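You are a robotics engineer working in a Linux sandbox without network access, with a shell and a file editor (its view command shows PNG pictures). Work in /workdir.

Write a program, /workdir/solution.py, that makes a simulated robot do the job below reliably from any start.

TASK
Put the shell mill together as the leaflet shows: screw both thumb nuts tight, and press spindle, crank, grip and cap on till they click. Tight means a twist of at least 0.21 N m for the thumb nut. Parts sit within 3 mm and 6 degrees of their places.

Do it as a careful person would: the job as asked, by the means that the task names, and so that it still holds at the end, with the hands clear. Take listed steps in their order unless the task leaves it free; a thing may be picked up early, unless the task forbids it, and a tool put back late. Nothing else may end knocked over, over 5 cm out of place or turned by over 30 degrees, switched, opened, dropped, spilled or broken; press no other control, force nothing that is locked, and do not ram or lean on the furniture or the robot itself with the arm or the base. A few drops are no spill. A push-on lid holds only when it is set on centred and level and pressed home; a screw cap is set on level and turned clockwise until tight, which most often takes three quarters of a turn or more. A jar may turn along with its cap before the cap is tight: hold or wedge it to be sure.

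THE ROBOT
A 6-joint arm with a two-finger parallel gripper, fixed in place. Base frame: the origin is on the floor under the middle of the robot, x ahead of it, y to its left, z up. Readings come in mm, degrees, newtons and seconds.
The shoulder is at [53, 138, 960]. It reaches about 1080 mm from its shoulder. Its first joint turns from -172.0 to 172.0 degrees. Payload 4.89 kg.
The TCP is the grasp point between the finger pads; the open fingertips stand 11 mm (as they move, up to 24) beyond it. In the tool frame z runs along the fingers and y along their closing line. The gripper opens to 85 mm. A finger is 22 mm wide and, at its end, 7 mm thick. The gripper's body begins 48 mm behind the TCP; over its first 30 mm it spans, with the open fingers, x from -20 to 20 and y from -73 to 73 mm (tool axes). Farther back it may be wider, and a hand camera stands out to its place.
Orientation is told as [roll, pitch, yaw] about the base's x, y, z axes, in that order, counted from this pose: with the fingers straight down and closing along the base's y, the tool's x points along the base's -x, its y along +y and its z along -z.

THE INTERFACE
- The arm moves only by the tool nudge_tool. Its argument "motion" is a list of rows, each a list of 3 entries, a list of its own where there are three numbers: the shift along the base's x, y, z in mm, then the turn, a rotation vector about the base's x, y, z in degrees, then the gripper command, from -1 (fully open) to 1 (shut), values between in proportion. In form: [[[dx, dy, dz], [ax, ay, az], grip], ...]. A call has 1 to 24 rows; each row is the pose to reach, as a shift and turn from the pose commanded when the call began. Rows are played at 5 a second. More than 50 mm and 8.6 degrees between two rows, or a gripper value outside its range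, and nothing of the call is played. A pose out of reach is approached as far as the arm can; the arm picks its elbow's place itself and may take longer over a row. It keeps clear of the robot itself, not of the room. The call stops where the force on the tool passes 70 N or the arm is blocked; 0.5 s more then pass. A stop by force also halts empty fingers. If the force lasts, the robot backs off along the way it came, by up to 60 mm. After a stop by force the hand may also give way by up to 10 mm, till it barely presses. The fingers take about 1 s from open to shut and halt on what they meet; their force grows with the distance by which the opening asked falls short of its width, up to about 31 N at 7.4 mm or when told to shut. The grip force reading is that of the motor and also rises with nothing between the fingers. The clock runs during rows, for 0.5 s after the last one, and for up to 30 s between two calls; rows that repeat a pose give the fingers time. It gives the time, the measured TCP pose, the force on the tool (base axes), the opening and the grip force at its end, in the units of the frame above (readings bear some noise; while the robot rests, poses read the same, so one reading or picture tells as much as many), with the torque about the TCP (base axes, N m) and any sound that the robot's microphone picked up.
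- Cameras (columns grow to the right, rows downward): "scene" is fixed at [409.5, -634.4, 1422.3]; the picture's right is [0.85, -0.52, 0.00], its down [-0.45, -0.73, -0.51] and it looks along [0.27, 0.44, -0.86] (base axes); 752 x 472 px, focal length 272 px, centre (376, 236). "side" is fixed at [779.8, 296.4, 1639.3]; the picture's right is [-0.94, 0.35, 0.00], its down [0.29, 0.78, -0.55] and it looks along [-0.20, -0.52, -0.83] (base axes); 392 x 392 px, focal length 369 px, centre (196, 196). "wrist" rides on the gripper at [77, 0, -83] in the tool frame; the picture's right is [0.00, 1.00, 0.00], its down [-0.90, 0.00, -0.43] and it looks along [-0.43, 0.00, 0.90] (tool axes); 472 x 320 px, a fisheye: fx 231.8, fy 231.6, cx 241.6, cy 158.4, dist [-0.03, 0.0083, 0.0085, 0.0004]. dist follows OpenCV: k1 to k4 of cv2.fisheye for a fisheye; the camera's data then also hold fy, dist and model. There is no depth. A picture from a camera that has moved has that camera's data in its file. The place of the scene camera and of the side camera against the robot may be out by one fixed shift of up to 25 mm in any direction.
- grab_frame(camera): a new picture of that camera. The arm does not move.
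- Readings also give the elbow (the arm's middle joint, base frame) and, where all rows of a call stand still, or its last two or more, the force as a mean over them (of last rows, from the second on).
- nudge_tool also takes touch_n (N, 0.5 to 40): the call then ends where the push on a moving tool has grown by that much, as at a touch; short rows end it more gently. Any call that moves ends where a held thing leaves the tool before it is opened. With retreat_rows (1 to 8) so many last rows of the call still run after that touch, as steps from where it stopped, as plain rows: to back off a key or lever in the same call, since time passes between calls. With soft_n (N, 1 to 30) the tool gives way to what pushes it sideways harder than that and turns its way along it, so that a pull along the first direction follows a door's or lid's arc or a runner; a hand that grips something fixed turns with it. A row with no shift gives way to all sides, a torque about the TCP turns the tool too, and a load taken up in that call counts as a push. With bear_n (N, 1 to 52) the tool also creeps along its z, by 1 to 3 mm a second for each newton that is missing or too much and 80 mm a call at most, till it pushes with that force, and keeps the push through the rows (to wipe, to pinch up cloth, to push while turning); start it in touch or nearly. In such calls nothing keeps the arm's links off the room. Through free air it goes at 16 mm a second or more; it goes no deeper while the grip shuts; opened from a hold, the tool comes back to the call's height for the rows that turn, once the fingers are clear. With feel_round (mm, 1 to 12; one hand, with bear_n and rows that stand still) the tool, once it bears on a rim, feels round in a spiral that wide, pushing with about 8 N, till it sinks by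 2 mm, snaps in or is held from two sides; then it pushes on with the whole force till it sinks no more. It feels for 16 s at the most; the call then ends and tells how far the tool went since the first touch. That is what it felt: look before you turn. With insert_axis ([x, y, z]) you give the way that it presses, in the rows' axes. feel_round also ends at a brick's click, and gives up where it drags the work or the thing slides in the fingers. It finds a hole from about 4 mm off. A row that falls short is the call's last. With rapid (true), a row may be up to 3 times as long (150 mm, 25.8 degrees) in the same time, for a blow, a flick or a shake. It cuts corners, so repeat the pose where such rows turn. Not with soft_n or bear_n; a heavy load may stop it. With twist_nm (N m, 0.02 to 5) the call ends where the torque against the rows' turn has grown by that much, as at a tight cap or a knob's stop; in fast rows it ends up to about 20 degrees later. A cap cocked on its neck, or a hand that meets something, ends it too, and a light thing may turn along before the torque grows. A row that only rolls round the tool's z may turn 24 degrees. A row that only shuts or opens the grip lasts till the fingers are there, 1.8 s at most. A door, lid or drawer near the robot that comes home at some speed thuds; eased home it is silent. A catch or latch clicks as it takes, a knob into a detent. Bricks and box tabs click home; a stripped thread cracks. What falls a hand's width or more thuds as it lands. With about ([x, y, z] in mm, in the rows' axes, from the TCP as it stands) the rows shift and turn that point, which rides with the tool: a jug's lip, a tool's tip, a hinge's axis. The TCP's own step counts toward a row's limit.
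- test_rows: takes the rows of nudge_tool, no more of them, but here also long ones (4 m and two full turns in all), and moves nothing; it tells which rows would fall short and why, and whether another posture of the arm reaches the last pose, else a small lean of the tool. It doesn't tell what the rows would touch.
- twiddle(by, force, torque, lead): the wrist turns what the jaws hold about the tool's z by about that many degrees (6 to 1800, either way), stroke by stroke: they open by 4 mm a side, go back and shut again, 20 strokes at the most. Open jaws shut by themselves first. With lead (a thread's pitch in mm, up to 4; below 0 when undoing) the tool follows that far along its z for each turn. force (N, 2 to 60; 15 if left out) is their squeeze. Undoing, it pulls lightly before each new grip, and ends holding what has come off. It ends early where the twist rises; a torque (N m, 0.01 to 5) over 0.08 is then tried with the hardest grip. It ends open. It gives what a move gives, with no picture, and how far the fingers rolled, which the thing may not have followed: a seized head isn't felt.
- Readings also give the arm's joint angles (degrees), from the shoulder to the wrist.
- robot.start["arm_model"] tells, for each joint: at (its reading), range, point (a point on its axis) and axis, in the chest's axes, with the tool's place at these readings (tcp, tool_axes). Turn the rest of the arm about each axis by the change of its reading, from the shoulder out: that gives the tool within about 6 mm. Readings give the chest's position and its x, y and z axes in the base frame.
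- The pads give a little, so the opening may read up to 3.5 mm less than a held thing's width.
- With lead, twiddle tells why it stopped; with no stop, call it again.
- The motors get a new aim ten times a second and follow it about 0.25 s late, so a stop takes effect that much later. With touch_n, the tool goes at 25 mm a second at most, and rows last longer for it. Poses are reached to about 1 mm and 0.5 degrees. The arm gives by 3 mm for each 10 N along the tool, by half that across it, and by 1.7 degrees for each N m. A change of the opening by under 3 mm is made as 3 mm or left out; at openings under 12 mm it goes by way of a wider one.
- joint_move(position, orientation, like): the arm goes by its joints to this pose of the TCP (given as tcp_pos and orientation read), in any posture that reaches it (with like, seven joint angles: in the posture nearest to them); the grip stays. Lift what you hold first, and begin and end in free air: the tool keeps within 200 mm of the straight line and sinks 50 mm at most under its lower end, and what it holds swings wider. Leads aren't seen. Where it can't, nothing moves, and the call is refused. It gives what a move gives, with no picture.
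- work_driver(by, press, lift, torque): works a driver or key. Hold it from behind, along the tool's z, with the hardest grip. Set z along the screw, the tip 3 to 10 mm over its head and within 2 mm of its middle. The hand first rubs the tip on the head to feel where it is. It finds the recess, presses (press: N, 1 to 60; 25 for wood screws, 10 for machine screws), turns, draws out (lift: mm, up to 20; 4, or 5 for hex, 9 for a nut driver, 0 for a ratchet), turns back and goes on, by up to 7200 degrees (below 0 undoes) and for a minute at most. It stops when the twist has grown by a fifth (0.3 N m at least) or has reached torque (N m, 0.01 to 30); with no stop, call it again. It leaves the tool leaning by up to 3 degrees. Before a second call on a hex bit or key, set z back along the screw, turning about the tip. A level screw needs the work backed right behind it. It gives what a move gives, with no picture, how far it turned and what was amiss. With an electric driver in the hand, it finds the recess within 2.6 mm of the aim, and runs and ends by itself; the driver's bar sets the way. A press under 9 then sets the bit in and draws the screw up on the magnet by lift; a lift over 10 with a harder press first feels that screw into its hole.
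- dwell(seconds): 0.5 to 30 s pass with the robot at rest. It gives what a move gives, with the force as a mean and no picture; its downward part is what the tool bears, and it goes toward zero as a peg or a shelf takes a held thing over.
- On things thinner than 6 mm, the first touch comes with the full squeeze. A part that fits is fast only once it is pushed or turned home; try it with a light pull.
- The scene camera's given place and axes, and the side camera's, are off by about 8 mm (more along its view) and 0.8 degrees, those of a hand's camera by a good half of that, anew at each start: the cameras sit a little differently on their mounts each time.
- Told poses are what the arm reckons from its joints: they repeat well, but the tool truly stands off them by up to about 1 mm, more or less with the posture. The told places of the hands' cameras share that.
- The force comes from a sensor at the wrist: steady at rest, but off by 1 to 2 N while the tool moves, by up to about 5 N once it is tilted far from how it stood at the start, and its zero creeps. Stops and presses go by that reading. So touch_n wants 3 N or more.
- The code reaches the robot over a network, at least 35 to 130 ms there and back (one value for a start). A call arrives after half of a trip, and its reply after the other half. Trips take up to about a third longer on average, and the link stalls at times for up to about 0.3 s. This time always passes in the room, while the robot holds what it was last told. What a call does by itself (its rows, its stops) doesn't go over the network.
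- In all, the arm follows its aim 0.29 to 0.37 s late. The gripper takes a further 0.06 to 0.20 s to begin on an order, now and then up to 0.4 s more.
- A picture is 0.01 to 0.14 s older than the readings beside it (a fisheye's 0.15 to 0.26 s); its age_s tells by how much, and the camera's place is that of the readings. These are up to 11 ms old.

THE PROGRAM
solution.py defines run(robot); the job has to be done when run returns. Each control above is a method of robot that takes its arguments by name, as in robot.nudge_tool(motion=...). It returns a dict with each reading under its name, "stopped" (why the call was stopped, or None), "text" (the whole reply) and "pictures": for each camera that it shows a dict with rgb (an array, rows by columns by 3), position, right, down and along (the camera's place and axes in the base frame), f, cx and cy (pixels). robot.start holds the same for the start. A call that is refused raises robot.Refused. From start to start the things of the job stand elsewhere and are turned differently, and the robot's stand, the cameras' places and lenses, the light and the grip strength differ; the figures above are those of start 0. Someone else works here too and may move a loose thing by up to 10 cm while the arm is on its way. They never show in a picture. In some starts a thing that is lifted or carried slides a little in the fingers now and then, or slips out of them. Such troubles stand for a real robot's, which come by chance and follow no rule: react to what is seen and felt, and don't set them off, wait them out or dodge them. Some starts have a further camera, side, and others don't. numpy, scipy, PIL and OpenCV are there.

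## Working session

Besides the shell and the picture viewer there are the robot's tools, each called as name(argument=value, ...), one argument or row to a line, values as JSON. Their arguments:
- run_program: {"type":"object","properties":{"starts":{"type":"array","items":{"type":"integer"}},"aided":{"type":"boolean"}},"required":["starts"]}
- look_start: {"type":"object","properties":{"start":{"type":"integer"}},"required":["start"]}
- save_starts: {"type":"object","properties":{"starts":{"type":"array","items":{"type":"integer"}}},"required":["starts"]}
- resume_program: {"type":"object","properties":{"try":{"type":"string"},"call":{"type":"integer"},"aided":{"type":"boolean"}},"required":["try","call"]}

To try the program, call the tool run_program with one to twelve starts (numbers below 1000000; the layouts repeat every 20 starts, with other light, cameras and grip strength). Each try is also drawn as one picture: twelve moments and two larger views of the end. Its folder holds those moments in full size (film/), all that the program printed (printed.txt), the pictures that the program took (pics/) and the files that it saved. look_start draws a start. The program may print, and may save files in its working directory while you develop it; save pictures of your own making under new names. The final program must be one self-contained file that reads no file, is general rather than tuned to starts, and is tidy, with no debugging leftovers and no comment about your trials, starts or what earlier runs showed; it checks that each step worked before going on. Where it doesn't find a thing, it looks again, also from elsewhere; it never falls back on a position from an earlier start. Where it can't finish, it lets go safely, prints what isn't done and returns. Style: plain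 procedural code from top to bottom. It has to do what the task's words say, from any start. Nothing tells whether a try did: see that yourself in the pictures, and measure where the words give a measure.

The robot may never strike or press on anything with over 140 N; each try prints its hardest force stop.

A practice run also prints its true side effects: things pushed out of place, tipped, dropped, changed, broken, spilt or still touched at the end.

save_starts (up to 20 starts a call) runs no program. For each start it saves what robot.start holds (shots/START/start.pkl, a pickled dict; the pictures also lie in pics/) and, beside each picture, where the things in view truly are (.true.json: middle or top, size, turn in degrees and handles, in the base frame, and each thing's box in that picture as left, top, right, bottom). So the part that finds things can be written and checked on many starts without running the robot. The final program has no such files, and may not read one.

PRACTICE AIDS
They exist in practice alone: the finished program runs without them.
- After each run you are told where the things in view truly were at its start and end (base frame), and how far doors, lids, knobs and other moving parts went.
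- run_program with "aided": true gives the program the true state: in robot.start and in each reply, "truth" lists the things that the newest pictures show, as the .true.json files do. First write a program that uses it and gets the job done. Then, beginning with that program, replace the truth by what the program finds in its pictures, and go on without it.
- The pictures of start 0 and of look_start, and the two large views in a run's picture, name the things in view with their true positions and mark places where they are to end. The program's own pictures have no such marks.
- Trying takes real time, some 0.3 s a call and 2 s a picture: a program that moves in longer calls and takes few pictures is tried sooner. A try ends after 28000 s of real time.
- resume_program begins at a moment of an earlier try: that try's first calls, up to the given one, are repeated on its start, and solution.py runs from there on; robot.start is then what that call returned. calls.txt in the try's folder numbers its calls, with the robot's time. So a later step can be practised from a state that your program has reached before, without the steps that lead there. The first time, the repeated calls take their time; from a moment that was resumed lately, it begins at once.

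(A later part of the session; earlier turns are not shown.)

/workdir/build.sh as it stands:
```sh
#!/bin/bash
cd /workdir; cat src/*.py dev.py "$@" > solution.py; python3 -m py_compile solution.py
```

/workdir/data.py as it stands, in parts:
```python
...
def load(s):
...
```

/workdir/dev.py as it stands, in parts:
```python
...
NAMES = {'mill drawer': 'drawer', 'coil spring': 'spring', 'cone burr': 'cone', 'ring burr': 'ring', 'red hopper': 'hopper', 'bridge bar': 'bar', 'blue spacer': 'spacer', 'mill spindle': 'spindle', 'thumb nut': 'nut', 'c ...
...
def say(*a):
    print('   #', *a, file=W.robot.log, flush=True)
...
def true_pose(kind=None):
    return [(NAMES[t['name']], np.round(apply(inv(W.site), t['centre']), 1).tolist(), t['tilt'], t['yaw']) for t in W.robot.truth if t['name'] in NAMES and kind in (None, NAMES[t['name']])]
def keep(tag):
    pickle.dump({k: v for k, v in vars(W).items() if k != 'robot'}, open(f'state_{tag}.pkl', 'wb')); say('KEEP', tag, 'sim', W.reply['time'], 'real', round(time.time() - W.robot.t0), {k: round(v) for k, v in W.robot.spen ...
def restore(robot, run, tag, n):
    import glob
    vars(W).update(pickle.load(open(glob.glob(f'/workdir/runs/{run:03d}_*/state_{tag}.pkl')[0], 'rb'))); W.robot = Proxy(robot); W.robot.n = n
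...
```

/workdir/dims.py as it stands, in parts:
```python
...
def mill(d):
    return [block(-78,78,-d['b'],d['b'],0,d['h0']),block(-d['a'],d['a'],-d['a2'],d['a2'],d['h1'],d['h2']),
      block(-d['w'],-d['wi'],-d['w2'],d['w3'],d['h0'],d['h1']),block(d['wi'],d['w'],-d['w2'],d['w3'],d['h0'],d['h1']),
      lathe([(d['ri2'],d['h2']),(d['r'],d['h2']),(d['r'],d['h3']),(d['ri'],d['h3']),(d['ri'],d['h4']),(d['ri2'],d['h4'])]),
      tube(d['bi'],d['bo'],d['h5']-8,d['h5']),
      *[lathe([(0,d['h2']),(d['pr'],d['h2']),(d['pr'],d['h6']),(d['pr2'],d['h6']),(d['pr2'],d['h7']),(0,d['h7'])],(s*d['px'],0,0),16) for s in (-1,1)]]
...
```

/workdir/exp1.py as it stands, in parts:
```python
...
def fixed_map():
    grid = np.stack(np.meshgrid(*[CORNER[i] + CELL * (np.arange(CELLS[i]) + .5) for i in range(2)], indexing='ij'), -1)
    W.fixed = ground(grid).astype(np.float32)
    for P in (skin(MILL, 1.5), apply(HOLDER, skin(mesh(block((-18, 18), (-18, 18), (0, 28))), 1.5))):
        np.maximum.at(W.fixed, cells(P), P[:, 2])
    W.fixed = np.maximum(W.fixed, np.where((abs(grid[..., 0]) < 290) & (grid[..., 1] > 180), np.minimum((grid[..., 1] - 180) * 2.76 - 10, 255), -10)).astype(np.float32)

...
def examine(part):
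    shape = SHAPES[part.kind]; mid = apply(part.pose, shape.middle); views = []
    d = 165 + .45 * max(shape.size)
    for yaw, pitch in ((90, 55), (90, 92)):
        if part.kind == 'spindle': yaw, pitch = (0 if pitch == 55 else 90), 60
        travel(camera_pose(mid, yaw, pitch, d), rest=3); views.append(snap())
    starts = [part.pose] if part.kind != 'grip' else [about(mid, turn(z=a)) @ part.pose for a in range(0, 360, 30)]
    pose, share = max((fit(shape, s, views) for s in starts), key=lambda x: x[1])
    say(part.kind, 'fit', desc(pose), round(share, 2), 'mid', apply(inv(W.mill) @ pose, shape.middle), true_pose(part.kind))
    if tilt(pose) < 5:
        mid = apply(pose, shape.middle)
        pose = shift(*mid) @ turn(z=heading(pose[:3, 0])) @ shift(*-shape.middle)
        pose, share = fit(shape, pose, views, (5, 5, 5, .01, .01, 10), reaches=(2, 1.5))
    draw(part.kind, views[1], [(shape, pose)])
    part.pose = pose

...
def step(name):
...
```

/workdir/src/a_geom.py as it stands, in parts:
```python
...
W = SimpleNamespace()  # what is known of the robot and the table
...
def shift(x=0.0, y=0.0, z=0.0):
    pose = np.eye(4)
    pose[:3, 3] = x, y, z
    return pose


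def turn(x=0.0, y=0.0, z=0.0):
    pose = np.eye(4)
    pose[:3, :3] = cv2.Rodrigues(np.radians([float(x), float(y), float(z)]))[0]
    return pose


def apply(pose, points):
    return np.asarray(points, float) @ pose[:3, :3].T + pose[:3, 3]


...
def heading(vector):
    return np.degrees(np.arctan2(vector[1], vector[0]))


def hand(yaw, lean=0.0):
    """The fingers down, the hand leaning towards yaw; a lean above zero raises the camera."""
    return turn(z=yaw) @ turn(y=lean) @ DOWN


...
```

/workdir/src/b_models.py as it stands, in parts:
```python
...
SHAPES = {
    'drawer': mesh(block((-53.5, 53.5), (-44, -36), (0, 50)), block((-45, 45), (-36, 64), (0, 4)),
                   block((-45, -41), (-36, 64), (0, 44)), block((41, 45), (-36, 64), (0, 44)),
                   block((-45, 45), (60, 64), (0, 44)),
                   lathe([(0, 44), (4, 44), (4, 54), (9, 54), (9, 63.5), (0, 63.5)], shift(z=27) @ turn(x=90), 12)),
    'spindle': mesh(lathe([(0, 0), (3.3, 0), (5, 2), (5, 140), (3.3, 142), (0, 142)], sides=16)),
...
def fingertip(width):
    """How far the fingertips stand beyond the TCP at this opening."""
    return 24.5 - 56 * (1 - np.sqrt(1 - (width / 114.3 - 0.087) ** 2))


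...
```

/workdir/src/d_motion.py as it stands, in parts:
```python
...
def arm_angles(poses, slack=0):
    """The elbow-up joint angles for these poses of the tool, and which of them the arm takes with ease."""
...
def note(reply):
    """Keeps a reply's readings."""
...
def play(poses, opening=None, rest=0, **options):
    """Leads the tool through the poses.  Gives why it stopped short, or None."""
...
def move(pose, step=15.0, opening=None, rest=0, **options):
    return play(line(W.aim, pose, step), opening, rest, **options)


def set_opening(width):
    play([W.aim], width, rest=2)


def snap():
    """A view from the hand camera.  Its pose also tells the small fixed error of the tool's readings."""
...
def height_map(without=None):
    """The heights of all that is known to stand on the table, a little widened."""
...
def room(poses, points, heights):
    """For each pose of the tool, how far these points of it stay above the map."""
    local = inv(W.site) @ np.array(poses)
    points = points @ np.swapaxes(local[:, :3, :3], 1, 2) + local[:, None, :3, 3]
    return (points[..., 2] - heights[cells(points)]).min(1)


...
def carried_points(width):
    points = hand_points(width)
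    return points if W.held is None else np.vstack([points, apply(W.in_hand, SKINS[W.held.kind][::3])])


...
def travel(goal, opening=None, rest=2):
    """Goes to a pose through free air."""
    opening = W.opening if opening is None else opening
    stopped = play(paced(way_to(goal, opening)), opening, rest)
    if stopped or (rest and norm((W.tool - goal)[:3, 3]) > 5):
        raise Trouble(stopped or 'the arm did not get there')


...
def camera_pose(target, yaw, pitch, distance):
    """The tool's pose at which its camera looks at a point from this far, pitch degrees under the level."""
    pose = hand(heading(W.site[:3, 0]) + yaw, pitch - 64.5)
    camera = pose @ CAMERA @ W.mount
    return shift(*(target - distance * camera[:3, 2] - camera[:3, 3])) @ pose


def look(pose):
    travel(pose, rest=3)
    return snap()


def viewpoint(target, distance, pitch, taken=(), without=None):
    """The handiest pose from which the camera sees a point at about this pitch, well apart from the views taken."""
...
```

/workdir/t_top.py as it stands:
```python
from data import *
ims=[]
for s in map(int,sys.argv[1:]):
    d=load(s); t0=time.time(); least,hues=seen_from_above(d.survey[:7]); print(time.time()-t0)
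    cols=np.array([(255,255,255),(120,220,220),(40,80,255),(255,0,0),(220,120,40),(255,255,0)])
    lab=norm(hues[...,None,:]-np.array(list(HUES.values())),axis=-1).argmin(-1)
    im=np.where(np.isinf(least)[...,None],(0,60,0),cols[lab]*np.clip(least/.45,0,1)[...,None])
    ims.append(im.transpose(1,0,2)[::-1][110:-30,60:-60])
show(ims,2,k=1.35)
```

```bash
cd /workdir; cat > t_truth.py <<'E'
from data import *
for s in range(20):
    d=load(s)
    print(s, ' '.join(f"{NAMES[t['name']]}({apply(inv(d.mill),t['centre'])[0]:.0f},{apply(inv(d.mill),t['centre'])[1]:.0f},{apply(inv(d.mill),t['centre'])[2]:.0f}|{t['tilt']:.0f})" for t in sorted(d.things,key=lambda t:t['name']) if NAMES[t['name']]!='spindle'))
E
python3 t_truth.py; python3 t_top.py 3 7 10 12
```

```text
0 spacer(338,59,12|0) bar(350,-134,2|15) spring(-134,-163,6|0) cone(-41,-124,14|0) crank(153,-140,11|90) grip(273,-75,14|81) drawer(-330,-122,25|0) hopper(155,24,23|0) ring(-370,110,1|0) cap(-360,17,-1|0) nut(229,59,7|0) nut(227,-187,7|0)
1 spacer(366,10,-2|90) bar(176,-65,4|0) spring(-123,-172,5|0) cone(-175,-140,13|0) crank(165,-196,5|95) grip(335,-90,13|81) drawer(-378,-28,21|5) hopper(207,48,22|0) ring(-300,-183,10|0) cap(-44,-118,7|0) nut(357,-19,-4|0) nut(272,-43,6|0)
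2 spacer(222,-25,12|0) bar(336,-45,5|0) spring(-278,125,-4|0) cone(-188,-166,14|0) crank(155,-168,11|90) grip(300,-176,14|80) drawer(-308,-49,25|0) hopper(176,74,23|0) ring(-76,-182,11|0) cap(-393,68,-1|0) nut(167,-13,7|0) nut(337,59,7|0)
3 spacer(374,-87,-1|90) bar(175,-66,5|0) spring(5,-202,-4|0) cone(-344,106,4|0) crank(218,-130,11|90) grip(305,-157,14|81) drawer(-365,-76,22|7) hopper(218,11,23|0) ring(-235,39,11|0) cap(-90,-117,8|0) nut(354,-31,-3|0) nut(153,-198,3|58)
4 spacer(239,51,12|0) bar(175,-65,5|0) spring(-14,-112,6|0) cone(-34,-200,10|31) crank(145,-139,11|90) grip(319,-185,13|73) drawer(-374,-82,22|6) hopper(153,49,23|0) ring(-369,95,1|0) cap(-370,42,-1|0) nut(333,16,7|0) nut(338,-49,7|0)
5 spacer(243,-116,12|0) bar(160,-76,5|0) spring(-128,-199,-4|0) cone(-31,-148,14|0) crank(161,-136,15|0) grip(330,-198,10|57) drawer(-353,-81,23|9) hopper(340,43,23|0) ring(-375,87,1|0) cap(-294,88,8|0) nut(348,-64,2|53) nut(293,-52,7|0)
6 spacer(325,-77,12|0) bar(224,-64,5|0) spring(-134,-170,6|0) cone(-21,-159,14|0) crank(195,-196,6|108) grip(315,73,14|80) drawer(-259,-104,25|0) hopper(193,23,23|0) ring(-362,-117,6|13) cap(-360,55,-1|0) nut(287,18,7|0) nut(227,-121,7|0)
7 spacer(277,-111,12|0) bar(348,72,1|40) spring(-305,87,6|0) cone(-303,36,14|0) crank(177,-115,11|90) grip(328,-196,10|57) drawer(-337,-118,25|0) hopper(155,24,23|0) ring(-160,-165,11|0) cap(-259,39,8|0) nut(255,46,7|0) nut(233,-10,7|0)
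8 spacer(356,59,2|0) bar(159,-44,5|0) spring(-214,122,-4|0) cone(-361,124,4|0) crank(204,-204,6|93) grip(304,29,14|80) drawer(-314,-122,25|0) hopper(226,62,23|0) ring(-57,-140,11|0) cap(-385,38,-1|0) nut(176,-107,7|0) nut(299,-64,7|0)
9 spacer(366,-141,-1|90) bar(168,-74,5|0) spring(-24,140,-4|0) cone(-77,-182,14|0) crank(162,-135,15|0) grip(273,-130,14|81) drawer(-259,-101,25|0) hopper(201,41,23|0) ring(-297,84,11|0) cap(-157,-177,8|0) nut(253,-178,7|0) nut(356,49,-3|0)
10 spacer(365,-173,-1|90) bar(248,-82,5|0) spring(-257,-150,6|0) cone(-272,-25,14|0) crank(188,-184,8|94) grip(141,-50,14|80) drawer(-403,50,20|6) hopper(167,67,23|0) ring(-326,-145,11|0) cap(-71,-150,8|0) nut(299,72,7|0) nut(307,3,7|0)
11 spacer(178,-174,12|0) bar(173,-65,5|0) spring(-174,-167,6|0) cone(-66,-163,14|0) crank(160,-135,15|0) grip(330,-180,14|78) drawer(-356,-142,24|7) hopper(213,18,23|0) ring(-285,48,11|0) cap(-364,56,-1|0) nut(323,-75,7|0) nut(287,-0,7|0)
12 spacer(245,67,12|0) bar(337,73,5|0) spring(-301,29,6|0) cone(-390,40,4|0) crank(160,-135,15|0) grip(249,-10,14|80) drawer(-333,-147,25|0) hopper(144,55,23|0) ring(-274,-39,11|0) cap(-283,122,-1|0) nut(196,-178,7|0) nut(316,-63,7|0)
13 spacer(358,-107,2|0) bar(176,-66,5|0) spring(-348,63,-4|0) cone(-121,-175,14|0) crank(169,-186,4|124) grip(356,-20,4|81) drawer(-259,-101,25|0) hopper(224,63,23|0) ring(-295,61,11|0) cap(-358,-47,-1|0) nut(302,-63,7|0) nut(340,52,7|0)
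14 spacer(291,-152,11|0) bar(175,-65,4|0) spring(30,133,-5|0) cone(-147,-182,13|0) crank(209,-162,8|90) grip(410,27,3|80) drawer(-363,-114,22|7) hopper(191,67,22|0) ring(-382,5,0|0) cap(-200,-182,7|0) nut(285,-44,6|0) nut(347,-66,1|53)
15 spacer(293,-171,13|0) bar(174,-65,6|0) spring(-23,-178,7|0) cone(-134,-175,15|0) crank(159,-135,16|0) grip(390,13,5|80) drawer(-351,-146,25|11) hopper(183,28,24|0) ring(-381,82,2|0) cap(-237,-140,9|0) nut(260,1,8|0) nut(346,-55,3|52)
16 spacer(320,-127,12|0) bar(176,-65,5|0) spring(-352,-47,-2|90) cone(-150,-203,9|26) crank(151,-151,11|90) grip(295,-186,13|73) drawer(-259,-102,25|0) hopper(157,25,23|0) ring(-293,118,1|0) cap(-380,106,-1|0) nut(308,5,7|0) nut(233,31,7|0)
17 spacer(361,28,-1|90) bar(295,19,5|0) spring(-327,3,6|0) cone(-91,-180,14|0) crank(346,-172,6|95) grip(361,-63,4|80) drawer(-324,-100,25|0) hopper(156,26,23|0) ring(-19,-133,11|0) cap(-277,144,-0|86) nut(237,64,7|0) nut(218,-197,2|49)
18 spacer(333,-102,11|0) bar(149,-93,4|0) spring(-151,-122,5|0) cone(-308,51,13|0) crank(230,-164,8|90) grip(315,51,13|80) drawer(-320,-140,24|0) hopper(201,48,22|0) ring(-301,119,-0|0) cap(-362,26,-2|0) nut(348,-170,1|55) nut(353,-35,3|90)
19 spacer(277,-176,12|0) bar(180,-95,5|0) spring(-218,118,-4|0) cone(-290,1,14|0) crank(252,38,11|90) grip(379,-21,4|80) drawer(-322,-155,25|0) hopper(166,60,23|0) ring(-150,-181,11|0) cap(-393,65,-1|0) nut(318,46,7|0) nut(253,-108,7|0)
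0.6560733318328857
0.5545511245727539
0.5385565757751465
0.6649296283721924
```

View /workdir/v/a.png

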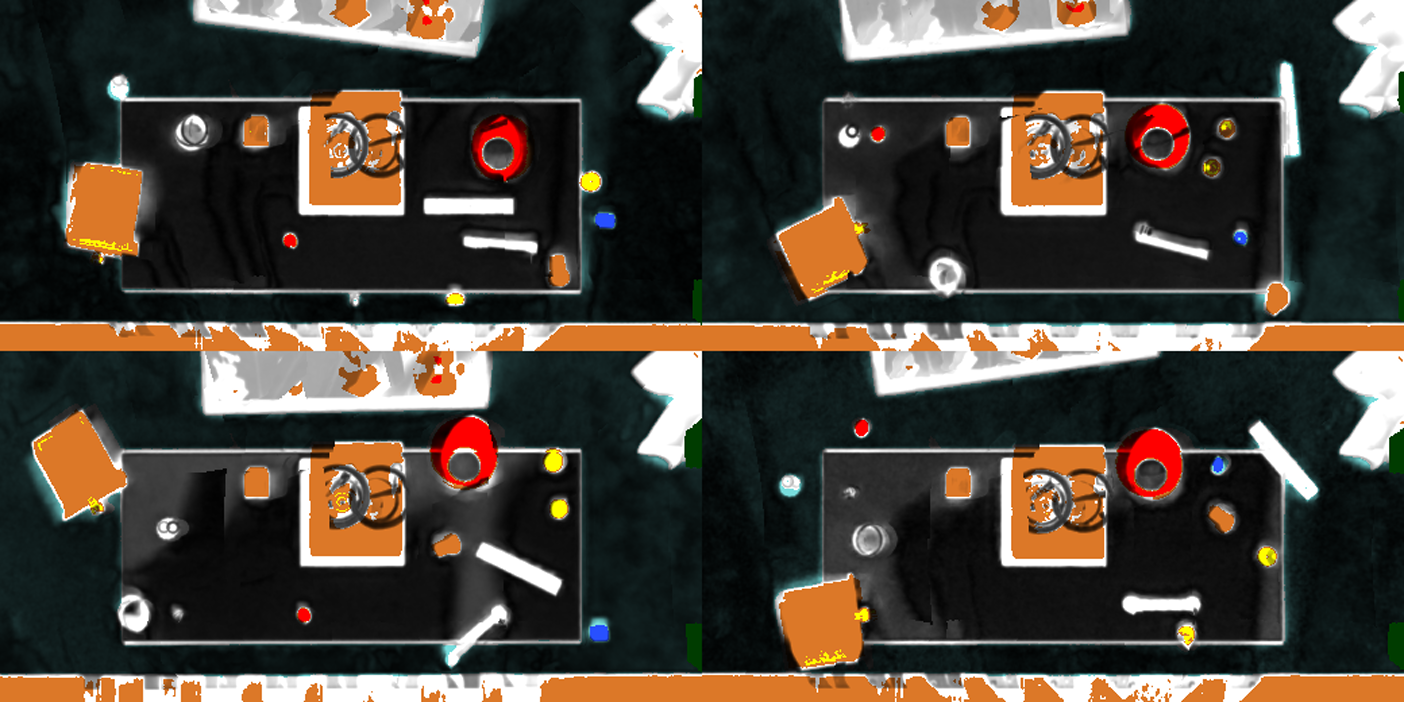

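```bash
cd /workdir; cat > exp2.py <<'E'
def press(point, yaw, opening, top):
    goal = shift(*point) @ hand(heading(W.mill[:3, 0]) + yaw) @ shift(z=-fingertip(opening))
    travel(shift(z=25) @ goal, opening)
    set_opening(opening)
    move(shift(z=4) @ goal, 8, rest=1)
    say('touch', move(shift(z=-6) @ goal, 1.5, touch_n=5, rest=2), (W.tool - goal)[2, 3])
    for force in (10, 15, 20, 26, 32, 40):
        if force > top: break
        play([W.aim] * 6, bear_n=force)
        say('bear', force, (W.tool - goal)[2, 3], 'snap' in W.reply['text'])
        if 'snap' in W.reply['text']: break
    move(shift(z=30) @ W.aim, 6, rest=2); snap(); say(true_pose())
def run(robot):
    restore(robot, 14, 'crank', 280)
    W.site = shift(*W.mill[:3, 3]) @ turn(z=-135); fixed_map(); note(robot.start); W.aim = W.tool
    try:
        press(apply(W.mill, (0, 0, 195)), 90, 14, 40); keep('crank')
        step('cap')
        press(apply(W.mill, (0, 0, 212)), 90, 0, 40); keep('cap')
        step('grip')
        press(apply(W.mill, (92, 0, 235)), 90, 0, 40); keep('grip')
    except Trouble as e:
        say('TROUBLE', e); traceback.print_exc()
E
./build.sh exp1.py exp2.py; cat lg.sh
```

```text
#!/bin/bash
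# lg.sh run from to
awk -v a=$2 -v b=$3 '$1 ~ /^[0-9]+$/ {n=$1} n>=a && n<=b' /workdir/runs/$(printf %03d $1)_*/log.txt | grep -v grab_frame | sed 's/nudge_tool //; s/{} //; s/the force on the tool changed by as much as was asked/TOUCH/; s/; the commanded pose now lies on the row.s line, as far along as the tool got//; s/  */ /g' | cut -c1-${4:-260}
```

resume_program(
  try="014_start12",
  call=280,
  aided=true,
)

```text
start 12: the program ran to its end; ended at 795 s after 12 calls; force stops 0; side effects: none; picture: runs/018_start12/film.png
truly, at the start (base frame, mm): mill drawer middle [646.0, -21.0, 775.0], turned -37.0 degrees; coil spring middle [749.0, -168.0, 756.0], turned 151.0 degrees; cone burr middle [819.0, -113.0, 754.0], turned 76.0 degrees; ring burr middle [681.0, -139.0, 761.0], turned 4.0 degrees; red hopper middle [453.0, -502.0, 773.0], turned -153.0 degrees; bridge bar middle [329.0, -651.0, 755.0], turned 176.0 degrees; blue spacer middle [390.0, -581.0, 762.0], turned -127.0 degrees; mill spindle middle [643.0, -290.0, 821.0], turned -135.0 degrees; thumb nut middle [251.0, -374.0, 757.0], turned 150.0 degrees; thumb nut middle [248.0, -540.0, 757.0], turned -102.0 degrees; crank arm middle [307.0, -379.0, 765.0], turned -135.0 degrees; crank grip middle [333.0, -530.0, 764.0], turned -67.0 degrees; spindle cap middle [802.0, -246.0, 749.0], turned 163.0 degrees; straining cloth middle [261.0, -828.0, 760.0], its own corners [[277.0, -764.0, 741.0], [195.0, -824.0, 741.0], [221.0, -900.0, 741.0], [370.0, -802.0, 741.0]], 29% lying open; mill box middle [516.0, -361.0, 839.0], turned -135.0 degrees; white board middle [481.0, -325.0, 759.0], turned -135.0 degrees
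truly, at the end (base frame, mm): mill drawer middle [499.0, -344.0, 785.0], turned -134.0 degrees; ring burr middle [517.0, -361.0, 851.0], turned -15.0 degrees; red hopper middle [516.0, -360.0, 877.0], turned 143.0 degrees; bridge bar middle [517.0, -361.0, 905.0], turned -136.0 degrees; blue spacer middle [516.0, -361.0, 922.0], turned -104.0 degrees; mill spindle middle [517.0, -361.0, 886.0], turned -143.0 degrees; thumb nut middle [553.0, -324.0, 917.0], turned -58.0 degrees; thumb nut middle [480.0, -398.0, 918.0], turned 30.0 degrees; crank arm middle [485.0, -394.0, 949.0], turned -134.0 degrees; crank grip middle [333.0, -530.0, 764.0], turned -67.0 degrees; spindle cap middle [802.0, -246.0, 749.0], turned 163.0 degrees; shell mill leaflet middle [770.0, -523.0, 873.0], turned -127.0 degrees; mill box middle [517.0, -361.0, 839.0], turned -135.0 degrees; white board middle [481.0, -325.0, 759.0], turned -135.0 degrees; orange t-shirt middle [1183.0, -222.0, 770.0], its own corners (two of the hem, then the upper outer ends) [[1143.0, -152.0, 742.0], [1155.0, -234.0, 744.0], [1114.0, -274.0, 741.0], [1207.0, -120.0, 741.0]], the middle of its top edge [1235.0, -309.0, 749.0], 18% lying open
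Traceback (most recent call last):
  File "solution.py", line 984, in run
    step('cap')
    ~~~~^^^^^^^
  File "solution.py", line 942, in step
    part, grasp, seat = pick(name); kind = part.kind
                        ~~~~^^^^^^
  File "solution.py", line 887, in pick
    examine(part)
    ~~~~~~~^^^^^^
  File "solution.py", line 864, in examine
    travel(camera_pose(mid, yaw, pitch, d), rest=3); views.append(snap())
    ~~~~~~^^^^^^^^^^^^^^^^^^^^^^^^^^^^^^^^^^^^^^^^^
  File "solution.py", line 525, in travel
    stopped = play(paced(way_to(goal, opening)), opening, rest)
                         ~~~~~~^^^^^^^^^^^^^^^
  File "solution.py", line 519, in way_to
    raise Trouble('there is no free way for the hand')
<run_path>.Trouble: there is no free way for the hand
```

```bash
cd /workdir; ./lg.sh 18 280 300 230; python3 - <<'E'
from data import *
import pickle
st=pickle.load(open('runs/018_start12/state_crank.pkl','rb')); vars(W).update(st)
p=[p for p in W.parts if p.kind=='cap'][0]; mid=apply(p.pose,SHAPES['cap'].middle)
for pitch in (55,92):
    g=camera_pose(mid,90,pitch,175); print(apply(inv(W.site),g[:3,3]),arm_angles([g]), room([g],carried_points(0),height_map()))
E
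```

```text
281 17 t 777.2 p [ -0. 0.6 244.8] F [-0.1 -0.6 0.4] T [-0.06, -0.07, 0.0] w 13.9 0.1 
282 3 t 778.4 p [ -0. 0.6 244.8] F [-0.4 -0.4 0.1] T [-0.06, -0.01, 0.0] w 13.9 0.0 
283 4 t 779.9 p [ -0.1 0.5 224. ] F [-0.7 -0.3 0.6] T [-0.09, 0.03, 0.02] w 13.9 0.1 
284 9 {'touch_n': 5} t 781.7 p [ -0.1 0.5 221. ] F [-0.6 -0.7 0.9] T [-0.12, -0.01, 0.02] w 13.9 0.1 stopped in row 5: TOUCH
 # touch stopped in row 5: TOUCH 1.5403648469122118
285 6 {'bear_n': 10} t 783.6 p [ -0. 0.6 220.8] F [-0.9 -3. 11.4] T [-0.08, 0.03, 0.01] w 13.9 0.1 
 # bear 10 1.34036484691228 False
286 6 {'bear_n': 15} t 785.5 p [ -0. 0.6 220.7] F [-1.1 -3.7 16. ] T [-0.03, 0.1, 0.02] w 13.9 0.1 
 # bear 15 1.2403648469122572 False
287 6 {'bear_n': 20} t 787.3 p [ -0. 0.6 220.6] F [-1.3 -5.1 20.4] T [-0.05, 0.07, 0.01] w 13.9 0.5 
 # bear 20 1.1403648469122345 False
288 6 {'bear_n': 26} t 789.2 p [ -0.2 0.3 219.8] F [-1.3 -5.3 25.2] T [0.09, 0.16, 0.02] w 13.9 0.6 heard: snap
 # bear 26 0.34036484691228 True
289 7 t 791.2 p [ -0.1 0.3 238.7] F [-0.6 -0.3 0.1] T [-0.08, 0.03, -0.01] w 13.9 0.0 
 # [('drawer', [0.3, -25.3, 34.0], 0, -134.0), ('cone', [0.3, -1.3, 102.0], 0, 112.0), ('ring', [-0.4, -0.6, 100.0], 0, -15.0), ('hopper', [-0.4, -2.0, 126.0], 1, 143.0), ('bar', [-0.4, -0.6, 154.0], 1, -136.0), ('spacer', [0.3, -
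291 16 t 795.2 p [-286.9 113.4 68.9] F [ 0.6 -0.8 -0.1] T [-0.04, -0.13, 0.03] w 13.9 0.1 
 # TROUBLE there is no free way for the hand
[-286.95  112.61   69.95] (array([[-26.85,  45.44,  77.71, 132.19,  92.95,  17.91]]), array([ True])) [37.24]
[-286.95  157.31   59.68] (array([[-30.71,  86.32,  -8.32,  51.45,  83.42,  12.76]]), array([False])) [-65.2]
```

```bash
cd /workdir; python3 - <<'E'
s=open('exp1.py').read()
s=s.replace("""        if part.kind == 'spindle': yaw, pitch = (0 if pitch == 55 else 90), 60
        travel(camera_pose(mid, yaw, pitch, d), rest=3); views.append(snap())""","""        views.append(look(viewpoint(mid, d, pitch, views, part)))""")
open('exp1.py','w').write(s)
s=open('exp2.py').read()
s=s.replace("restore(robot, 14, 'crank', 280)","restore(robot, 18, 'crank', 290)").replace("        press(apply(W.mill, (0, 0, 195)), 90, 14, 40); keep('crank')\n","")
open('exp2.py','w').write(s)
E
./build.sh exp1.py exp2.py
```

```text
(no output)
```

resume_program(
  try="018_start12",
  call=290,
  aided=true,
)

```text
start 12: the program ran to its end; ended at 912 s after 73 calls; force stops 0; side effects: none; picture: runs/019_start12/film.png
truly, at the start (base frame, mm): mill drawer middle [646.0, -21.0, 775.0], turned -37.0 degrees; coil spring middle [749.0, -168.0, 756.0], turned 151.0 degrees; cone burr middle [819.0, -113.0, 754.0], turned 76.0 degrees; ring burr middle [681.0, -139.0, 761.0], turned 4.0 degrees; red hopper middle [453.0, -502.0, 773.0], turned -153.0 degrees; bridge bar middle [329.0, -651.0, 755.0], turned 176.0 degrees; blue spacer middle [390.0, -581.0, 762.0], turned -127.0 degrees; mill spindle middle [643.0, -290.0, 821.0], turned -135.0 degrees; thumb nut middle [251.0, -374.0, 757.0], turned 150.0 degrees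; thumb nut middle [248.0, -540.0, 757.0], turned -102.0 degrees; crank arm middle [307.0, -379.0, 765.0], turned -135.0 degrees; crank grip middle [333.0, -530.0, 764.0], turned -67.0 degrees; spindle cap middle [802.0, -246.0, 749.0], turned 163.0 degrees; straining cloth middle [261.0, -828.0, 760.0], its own corners [[277.0, -764.0, 741.0], [195.0, -824.0, 741.0], [221.0, -900.0, 741.0], [370.0, -802.0, 741.0]], 29% lying open; mill box middle [516.0, -361.0, 839.0], turned -135.0 degrees; white board middle [481.0, -325.0, 759.0], turned -135.0 degrees
truly, at the end (base frame, mm): mill drawer middle [499.0, -344.0, 785.0], turned -135.0 degrees; cone burr middle [517.0, -361.0, 853.0], turned 112.0 degrees; ring burr middle [517.0, -361.0, 851.0], turned -15.0 degrees; red hopper middle [516.0, -360.0, 877.0], turned 143.0 degrees; bridge bar middle [517.0, -361.0, 905.0], turned -136.0 degrees; blue spacer middle [517.0, -361.0, 922.0], turned -104.0 degrees; mill spindle middle [517.0, -361.0, 886.0], turned -143.0 degrees; thumb nut middle [553.0, -324.0, 917.0], turned -58.0 degrees; thumb nut middle [480.0, -398.0, 918.0], turned 30.0 degrees; crank arm middle [485.0, -394.0, 949.0], turned -134.0 degrees; crank grip middle [452.0, -427.0, 966.0], turned 108.0 degrees; spindle cap middle [517.0, -361.0, 955.0], turned 145.0 degrees; mill box middle [517.0, -361.0, 839.0], turned -135.0 degrees; white board middle [481.0, -325.0, 759.0], turned -135.0 degrees; shell mill leaflet middle [770.0, -523.0, 873.0], turned -127.0 degrees
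```

```bash
cd /workdir; ./lg.sh 19 290 400 210
```

```text
291 16 t 795.4 p [-283.4 111.6 68.8] F [ 0.3 -0.8 0. ] T [-0.06, -0.11, 0.01] w 13.9 0.1 
293 15 t 799.3 p [-318.8 115.9 60.1] F [-0.8 -0.9 0.9] T [-0.12, -0.02, 0.06] w 13.9 0.1 
 # cap fit [-283.3 121.2 -9.8] ax [-0.8 -1.6] tilt 1.8 yaw -56.8 0.74 mid [-282.65 122.73 -1.26] [('cap', [-283.2, 119.6, -2.0], 0, 163.0)]
 # hold [0. 0. 7.] 165 0 35.6 4.4 0.65
295 15 t 803.8 p [-283.5 121. 63.3] F [-0.8 -0.5 0.3] T [-0.12, 0.02, -0.01] w 36.0 0.0 
296 4 t 805.2 p [-283.5 121.2 26.3] F [-0.4 -0.4 1. ] T [-0.09, 0.01, 0.01] w 36.0 0.0 
297 4 {'touch_n': 6} t 806.7 p [-283.7 120.9 18.6] F [-0.1 -0.6 0.7] T [-0.04, -0.04, 0.0] w 36.0 0.1 
 # down None
298 3 t 808.5 p [-283.7 120.9 18.7] F [-0.1 -0.5 1. ] T [-0.02, -0.04, 0.01] w 19.5 33.6 
 # width 19.5 19.6
300 9 t 811.1 p [-283.8 121. 58.2] F [-0.4 -0.3 -0.4] T [-0.06, 0.01, -0.01] w 19.5 33.6 
 # in hand cap [-1.02 0.26 0.94] [-0.04 -0.58 -0. ] 0.85 pose [-284.4 121.6 28.8] ax [ 0.2 -0.5] tilt 0.6 yaw -56.1 [('cap', [-283.2, 119.6, 37.0], 0, 164.0)]
302 14 t 814.8 p [ 0.4 0. 269.4] F [-0.4 -0.6 0. ] T [-0.09, -0.01, -0.01] w 19.5 33.8 
303 7 t 816.9 p [ 0.4 0.2 239.3] F [-0.5 -0.8 0.9] T [-0.12, -0.01, 0.01] w 19.5 34.2 
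 # in hand cap [-1.71 0.24 1.71] [ 0.01 -1.27 -0. ] 0.8 pose [ 0. 1.8 209.2] ax [-0.1 -1.4] tilt 1.4 yaw -74.6 [('cap', [0.3, -1.3, 218.0], 0, 145.0)]
 # mill [ 0.2 -0.3 0. ] ax [-0. 0.] tilt 0.0 yaw 0.3 0.78 spindle [ 0.3 -0.4 64. ] ax [-0. 0.] tilt 0.0 yaw 0.3 0.48 [([517.0, -361.0, 839.0], -135.0)]
306 4 t 818.7 p [ 0.2 0.2 237.3] F [-0.6 -0.7 0.6] T [-0.12, 0.0, 0.01] w 19.5 33.9 
 # above [ 0.2 0.1 208.9] ax [-0.1 -0.2] tilt 0.2 yaw -74.6
307 10 {'touch_n': 5} t 821.4 p [ 0.1 -0.2 226. ] F [-0.7 -0.4 1.8] T [-0.11, 0.02, 0.02] w 19.5 33.9 
 # sink False 2.6 [-0.11 0.33 1.42]
308 5 {'touch_n': 5} t 822.8 p [ 0.1 -0. 226. ] F [-0.6 -0.1 1.3] T [-0.06, 0.05, 0.02] w 19.5 34.0 stopped in row 4: TOUCH
 # sink True 2.6 [0.03 0.38 0.75]
309 6 {'touch_n': 12} t 824.7 p [ -0.2 0.5 224.8] F [-0.1 0.1 1.4] T [0.03, -0.02, -0.01] w 19.5 33.8 heard: snap | stopped in row 6: TOUCH
 # pressed 1.3597846885179017 [0.1 0. 1.4]
 # in hand cap [-1.4 0.29 1.14] [ 0.2 -1.54 -0. ] 0.72 pose [ -0.3 2.1 195.2] ax [-0.2 -1.7] tilt 1.7 yaw -74.6 [('cap', [-0.4, -0.6, 204.0], 0, 145.0)]
311 3 t 826.3 p [ -0.2 0.5 224.8] F [-0.1 -0.1 0.9] T [-0.02, 0.0, 0.0] w 29.4 0.1 
312 4 t 827.8 p [ -0. 0.4 250.6] F [-0.8 -0.8 -0.3] T [-0.17, 0.01, -0.01] w 29.4 0.1 
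313 4 t 829.2 p [ -0.2 -0.2 270. ] F [-0.6 -0.5 -0.1] T [-0.1, 0.02, -0.01] w 29.4 0.2 
 # TRUE [('cap', [-0.4, -0.6, 204.0], 0, 145.0)]
315 4 t 830.8 p [ 0.7 -0.5 261.9] F [-0.6 -0.8 0.6] T [-0.13, -0.01, 0.01] w 0.0 27.1 
316 3 t 832.1 p [ 0.7 -0.5 262. ] F [-0.3 -0.8 0.9] T [-0.1, -0.05, 0.01] w 0.0 27.8 
317 4 t 833.6 p [ 0.7 -0.3 240.6] F [-0.1 -0.4 0.7] T [-0.05, -0.04, 0.01] w 0.0 26.7 
318 9 {'touch_n': 5} t 835.5 p [ 0.9 -0.7 236.4] F [-0.5 -0.2 1.1] T [-0.05, 0.03, 0.0] w 0.0 24.4 stopped in row 7: TOUCH
 # touch stopped in row 7: TOUCH 0.09535369281513795
319 6 {'bear_n': 10} t 837.4 p [ 0.9 -0.5 236.3] F [-0.6 -2.1 8.6] T [-0.06, 0.04, 0.0] w 0.0 24.5 
 # bear 10 -0.0046463071847711035 False
320 6 {'bear_n': 15} t 839.2 p [ 1.1 -0.5 236.2] F [-0.6 -3. 13.8] T [-0.01, 0.03, -0.02] w 0.0 24.2 
 # bear 15 -0.10464630718479384 False
321 6 {'bear_n': 20} t 841.1 p [ 1.2 -0.6 236.1] F [-0.4 -1.6 17.5] T [-0.07, 0.01, 0.01] w 0.0 23.9 
 # bear 20 -0.20464630718481658 False
322 6 {'bear_n': 26} t 842.9 p [ 1.3 -0.4 236.1] F [-1.3 -4.5 25.2] T [0.0, 0.1, 0.01] w 0.0 23.4 
 # bear 26 -0.20464630718481658 False
323 6 {'bear_n': 32} t 844.8 p [ 1.4 -0.5 236. ] F [-0.4 -3.5 30.9] T [-0.01, -0.02, 0.01] w 0.0 24.5 
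 # bear 32 -0.3046463071848393 False
324 6 {'bear_n': 40} t 846.6 p [ 1.4 -0.2 236. ] F [-0.7 -4.1 39.2] T [0.02, 0.07, 0.03] w 0.0 23.7 
 # bear 40 -0.3046463071848393 False
325 7 t 848.7 p [ 0.9 -0.2 247.4] F [-0.6 -0.4 -0.1] T [-0.11, 0.01, -0.01] w 0.0 27.4 
 # [('drawer', [0.3, -25.3, 34.0], 0, -134.0), ('cone', [-0.4, -0.6, 102.0], 0, 112.0), ('ring', [-0.4, -0.6, 100.0], 0, -15.0), ('hopper', [-0.4, -2.0, 126.0], 1, 143.0), ('bar', [-0.4, -0.6, 154.0], 1, -136.0
327 14 t 852.4 p [245.6 -23.2 92.2] F [-0.3 -0.8 0.2] T [-0.1, -0.04, 0.0] w 0.0 27.2 
329 12 t 855.6 p [228.3 16.7 84.1] F [-1.3 -0.6 1.1] T [-0.18, -0.01, 0.08] w 0.0 27.1 
 # grip fit [234. 3.4 10. ] ax [ 46.9 -40.8] tilt 78.5 yaw 48.0 0.92 mid [248.38 -10.47 14. ] [('grip', [249.2, -11.2, 13.0], 80, -67.0)]
 # hold [ 0. 0. 29.] 270 -35 45.6 6.0 1.03
331 24 t 862.4 p [285.7 -42.9 61.5] F [ 0.4 0.1 -1.2] T [0.04, -0.17, 0.03] w 45.6 0.1 
332 3 t 863.7 p [286.7 -43.5 60.3] F [ 0.7 -0.1 -1.4] T [0.04, -0.22, 0.02] w 45.6 0.0 
333 4 t 865.1 p [267.2 -26.8 33.9] F [ 0.8 -0.6 -1.2] T [0.01, -0.22, 0.0] w 45.6 0.0 
334 4 {'touch_n': 6} t 866.6 p [263.4 -23.1 28.3] F [ 0.9 -0.4 -0.7] T [0.03, -0.19, 0.04] w 45.6 0.3 
 # down None
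335 3 t 868.5 p [263.4 -23.2 28.4] F [ 0.4 -0.3 -0.5] T [-0.01, -0.14, 0.01] w 29.4 33.2 
 # width 29.4 29.6
337 9 t 871.0 p [263.1 -23.2 67.8] F [ 0.8 0.1 -2.1] T [0.06, -0.27, 0.04] w 29.4 33.7 
 # in hand grip [-0.7 0.24 -0.91] [-0.13 -0.11 -0.04] 0.94 pose [234.5 2.3 49.7] ax [ 46.9 -40.8] tilt 78.4 yaw 48.0 [('grip', [247.8, -11.2, 52.0], 80, -68.0)]
339 24 t 876.7 p [ 92.4 -10.6 290.8] F [ 0.4 -1.8 -1.2] T [-0.19, -0.21, 0.04] w 29.4 33.8 
340 8 t 879.0 p [ 92.4 -10.2 260.7] F [-0. -1.3 -0.5] T [-0.14, -0.1, 0.01] w 29.4 33.9 
 # in hand grip [-0.52 0.18 -1.07] [-0.21 -0.19 -0.01] 0.9 pose [ 92.2 -0.3 219.5] ax [0.4 0. ] tilt 0.4 yaw -179.7 [('grip', [93.0, -0.6, 238.0], 2, 108.0)]
 # mill [-0.1 -0.3 0. ] ax [-0. 0.] tilt 0.0 yaw 0.0 0.74 spindle [-0.2 -0.5 64. ] ax [-0. 0.] tilt 0.0 yaw 0.0 0.62 [([517.0, -361.0, 839.0], -135.0)]
343 4 t 880.7 p [ 91.8 -10.9 258.4] F [ 0.4 -1.3 -0.7] T [-0.1, -0.15, 0.05] w 29.4 34.0 
 # above [ 91.8 -1. 216. ] ax [0.3 0.2] tilt 0.4 yaw 179.7
344 10 {'touch_n': 5} t 882.5 p [ 92.1 -10.2 253.9] F [ 0.7 -0.7 -0.7] T [-0.13, -0.19, 0.06] w 29.4 33.9 stopped in row 6: TOUCH
 # sink True 16.5 [ 0.37 0.54 -0.38]
345 8 {'touch_n': 5} t 884.8 p [ 92. -10.5 247.1] F [ 0.6 -0.5 -0.2] T [-0.12, -0.16, 0.05] w 29.4 33.2 
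 # sink False 9.7 [0.29 0.69 0.3 ]
346 3 {'touch_n': 5} t 886.0 p [ 92.2 -10.4 244.4] F [ 0.5 -0.4 -0.4] T [-0.14, -0.14, 0.04] w 29.4 34.2 
 # sink False 7.0 [0.11 1.24 0.24]
347 8 {'touch_n': 5} t 888.0 p [ 91.8 -10.4 239.3] F [-0.2 -0.6 0.4] T [-0.19, -0.09, -0.02] w 29.4 33.4 stopped in row 7: TOUCH
 # sink True 2.0 [-0.55 0.61 0.72]
348 4 {'touch_n': 5} t 889.4 p [ 91.9 -10.3 239.2] F [ 0.2 -0.9 0.7] T [-0.12, -0.13, 0.03] w 29.4 34.0 stopped in row 4: TOUCH
 # sink True 1.9 [-0.36 0.08 6.4 ]
349 6 {'touch_n': 12} t 891.5 p [ 92. -10.7 239. ] F [1.2 0.1 3.1] T [-0.11, -0.16, 0.04] w 29.4 34.1 stopped in row 6: TOUCH
 # pressed 1.7592189632163482 [-0.8 -0.9 3.1]
 # in hand grip [-1.28 0.26 -0.23] [-0.04 -2. -0.03] 0.86 pose [ 92. 1.8 197.9] ax [ 0.2 -2.6] tilt 2.6 yaw 179.7 [('grip', [93.0, -0.6, 216.0], 1, 108.0)]
351 3 t 894.1 p [ 92.1 -10.6 239.1] F [ 0.5 -1.3 -0.5] T [-0.12, -0.14, 0.04] w 39.1 0.1 
352 4 t 895.6 p [ 91.9 -24.7 259.2] F [ 0.6 -0.9 -1. ] T [-0.1, -0.14, 0.05] w 39.1 0.0 
353 4 t 897.0 p [ 91.9 -24.6 279.1] F [ 0.6 -1.6 -1.7] T [-0.19, -0.24, 0.05] w 39.1 0.1 
 # TRUE [('grip', [92.3, 0.1, 216.0], 0, 108.0)]
355 10 t 899.9 p [ 91.8 -0.1 283.8] F [-0.3 0. -0.3] T [-0.03, 0.04, -0.01] w 0.0 24.5 
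356 3 t 901.1 p [ 91.8 -0.1 283.8] F [-0.1 -0.2 -0.2] T [-0.02, -0.01, -0.01] w 0.0 25.1 
357 4 t 902.6 p [ 92. -0.1 263.4] F [-0.1 -0.6 0.6] T [-0.06, -0.07, 0.02] w 0.0 24.8 
358 9 {'touch_n': 5} t 904.2 p [ 91.9 0. 260.6] F [-0.1 -0.6 1.2] T [-0.07, -0.03, 0.0] w 0.0 24.1 stopped in row 5: TOUCH
 # touch stopped in row 5: TOUCH 1.2657967743824656
359 6 {'bear_n': 10} t 906.0 p [ 92.2 0.4 260.2] F [-0.5 -1.5 11.6] T [-0.01, 0.02, 0.0] w 0.0 23.8 
 # bear 10 0.8657967743824884 False
360 6 {'bear_n': 15} t 907.9 p [ 92.3 0.2 260.1] F [-0.4 -0.6 14.1] T [-0.05, -0.03, 0.01] w 0.0 23.9 
 # bear 15 0.7657967743824656 False
361 6 {'bear_n': 20} t 909.8 p [ 92.2 0. 259.2] F [-0.9 -1.1 20.4] T [-0.03, 0.04, -0.01] w 0.0 23.9 heard: snap
 # bear 20 -0.13420322561751163 True
362 7 t 911.8 p [ 92.1 -0.1 280.2] F [-0.6 -1.1 -0.3] T [-0.16, -0.03, -0.02] w 0.0 24.8 
 # [('drawer', [0.3, -25.3, 34.0], 0, -135.0), ('cone', [-0.4, -0.6, 102.0], 0, 112.0), ('ring', [-0.4, -0.6, 100.0], 0, -15.0), ('hopper', [-0.4, -2.0, 126.0], 1, 143.0), ('bar', [-0.4, -0.6, 154.0], 1, -136.0
```

View /workdir/runs/019_start12/film.png

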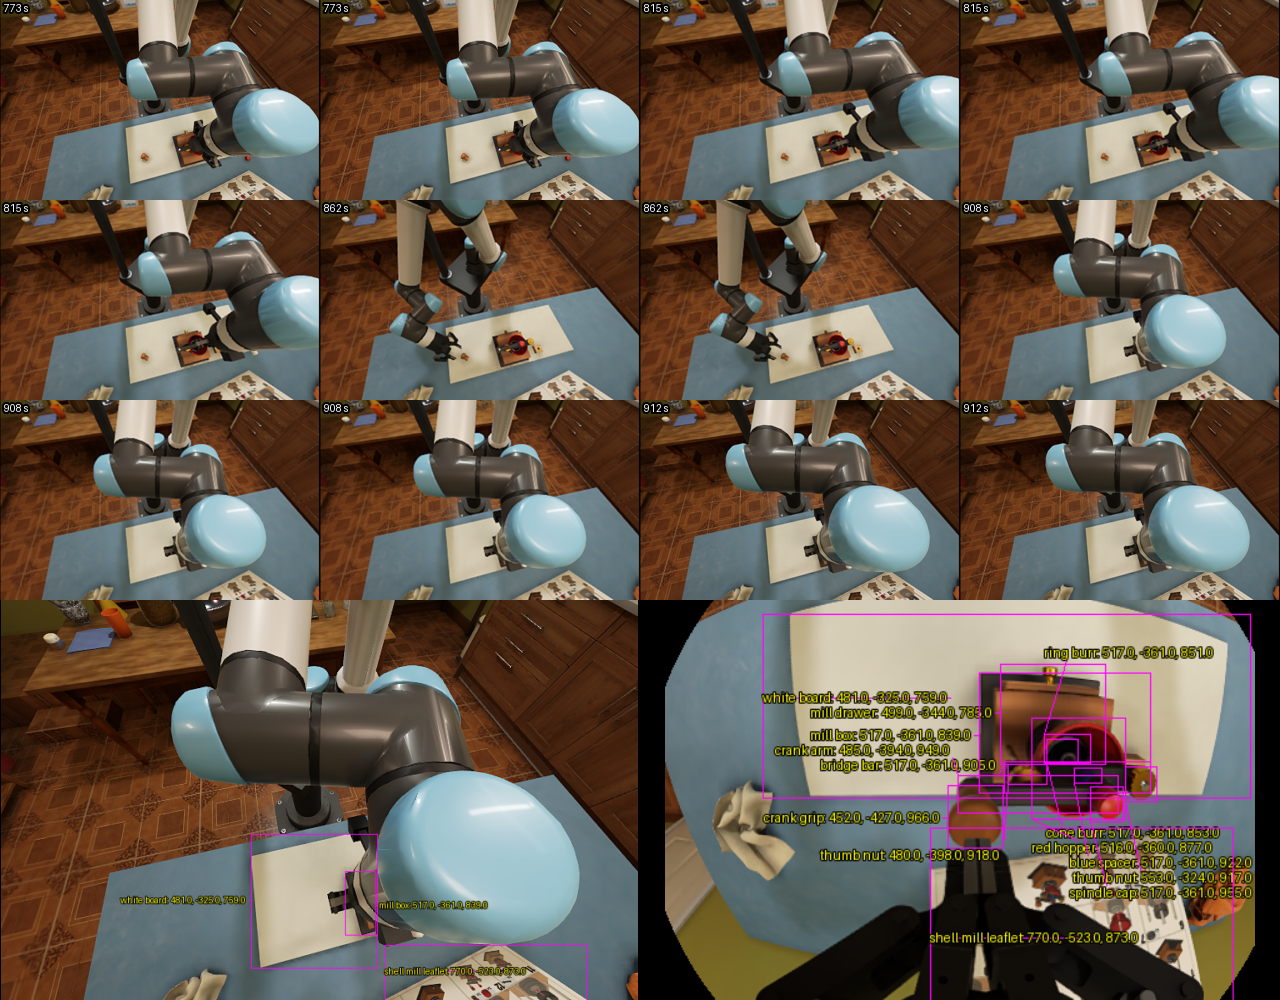

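```bash
cd /workdir
ls runs/019_start12/film | head -20; grep -n "snap" runs/01[2-4]_start12/log.txt | cut -c1-200
```

```text
00_773s.png
01_773s.png
02_815s.png
03_815s.png
04_815s.png
05_862s.png
06_862s.png
07_908s.png
08_908s.png
09_908s.png
10_912s.png
11_912s.png
```

```bash
cd /workdir; cat leaf.py; ls v | head -50
```

```text
from base import *; from cam import *
Z = np.array([0, 0, 1.]); c = np.array([754., -458, 740]); U = rz(-142) @ [1, 0, 0]; V = rz(-52) @ [1, 0, 0]
up = (96*V + 265*Z); up /= np.linalg.norm(up)
o=c-96*V
rows=[]
k=4
for r,(idx,s0) in enumerate((((0,1,2,3,4),255),((9,8,7,6,5),172),((10,11,12,13,14),92))):
    t=[]
    for i,u in zip(idx,(-160,-80,0,80,160)):
        pic,_=pickle.load(open(f'runs/004_start0/leaf{i}.pkl','rb'))
        t.append(rect(pic,o+up*s0+U*(u-46),U/k,-up/k,92*k,92*k))
    rows.append(np.hstack(t))
cv2.imwrite('v/a.png',np.vstack(rows)[:,:,::-1])
a.png
b.png
c.png
l20.png
l21.png
l22.png
scene0.png
scene12.png
scene16.png
scene4.png
scene8.png
```

```bash
cd /workdir; python3 leaf.py; python3 -c "
import cv2; im=cv2.imread('v/a.png'); print(im.shape); cv2.imwrite('v/a.png',cv2.resize(im,None,fx=.75,fy=.75,interpolation=cv2.INTER_AREA))"
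```

```text
(1104, 1840, 3)
```

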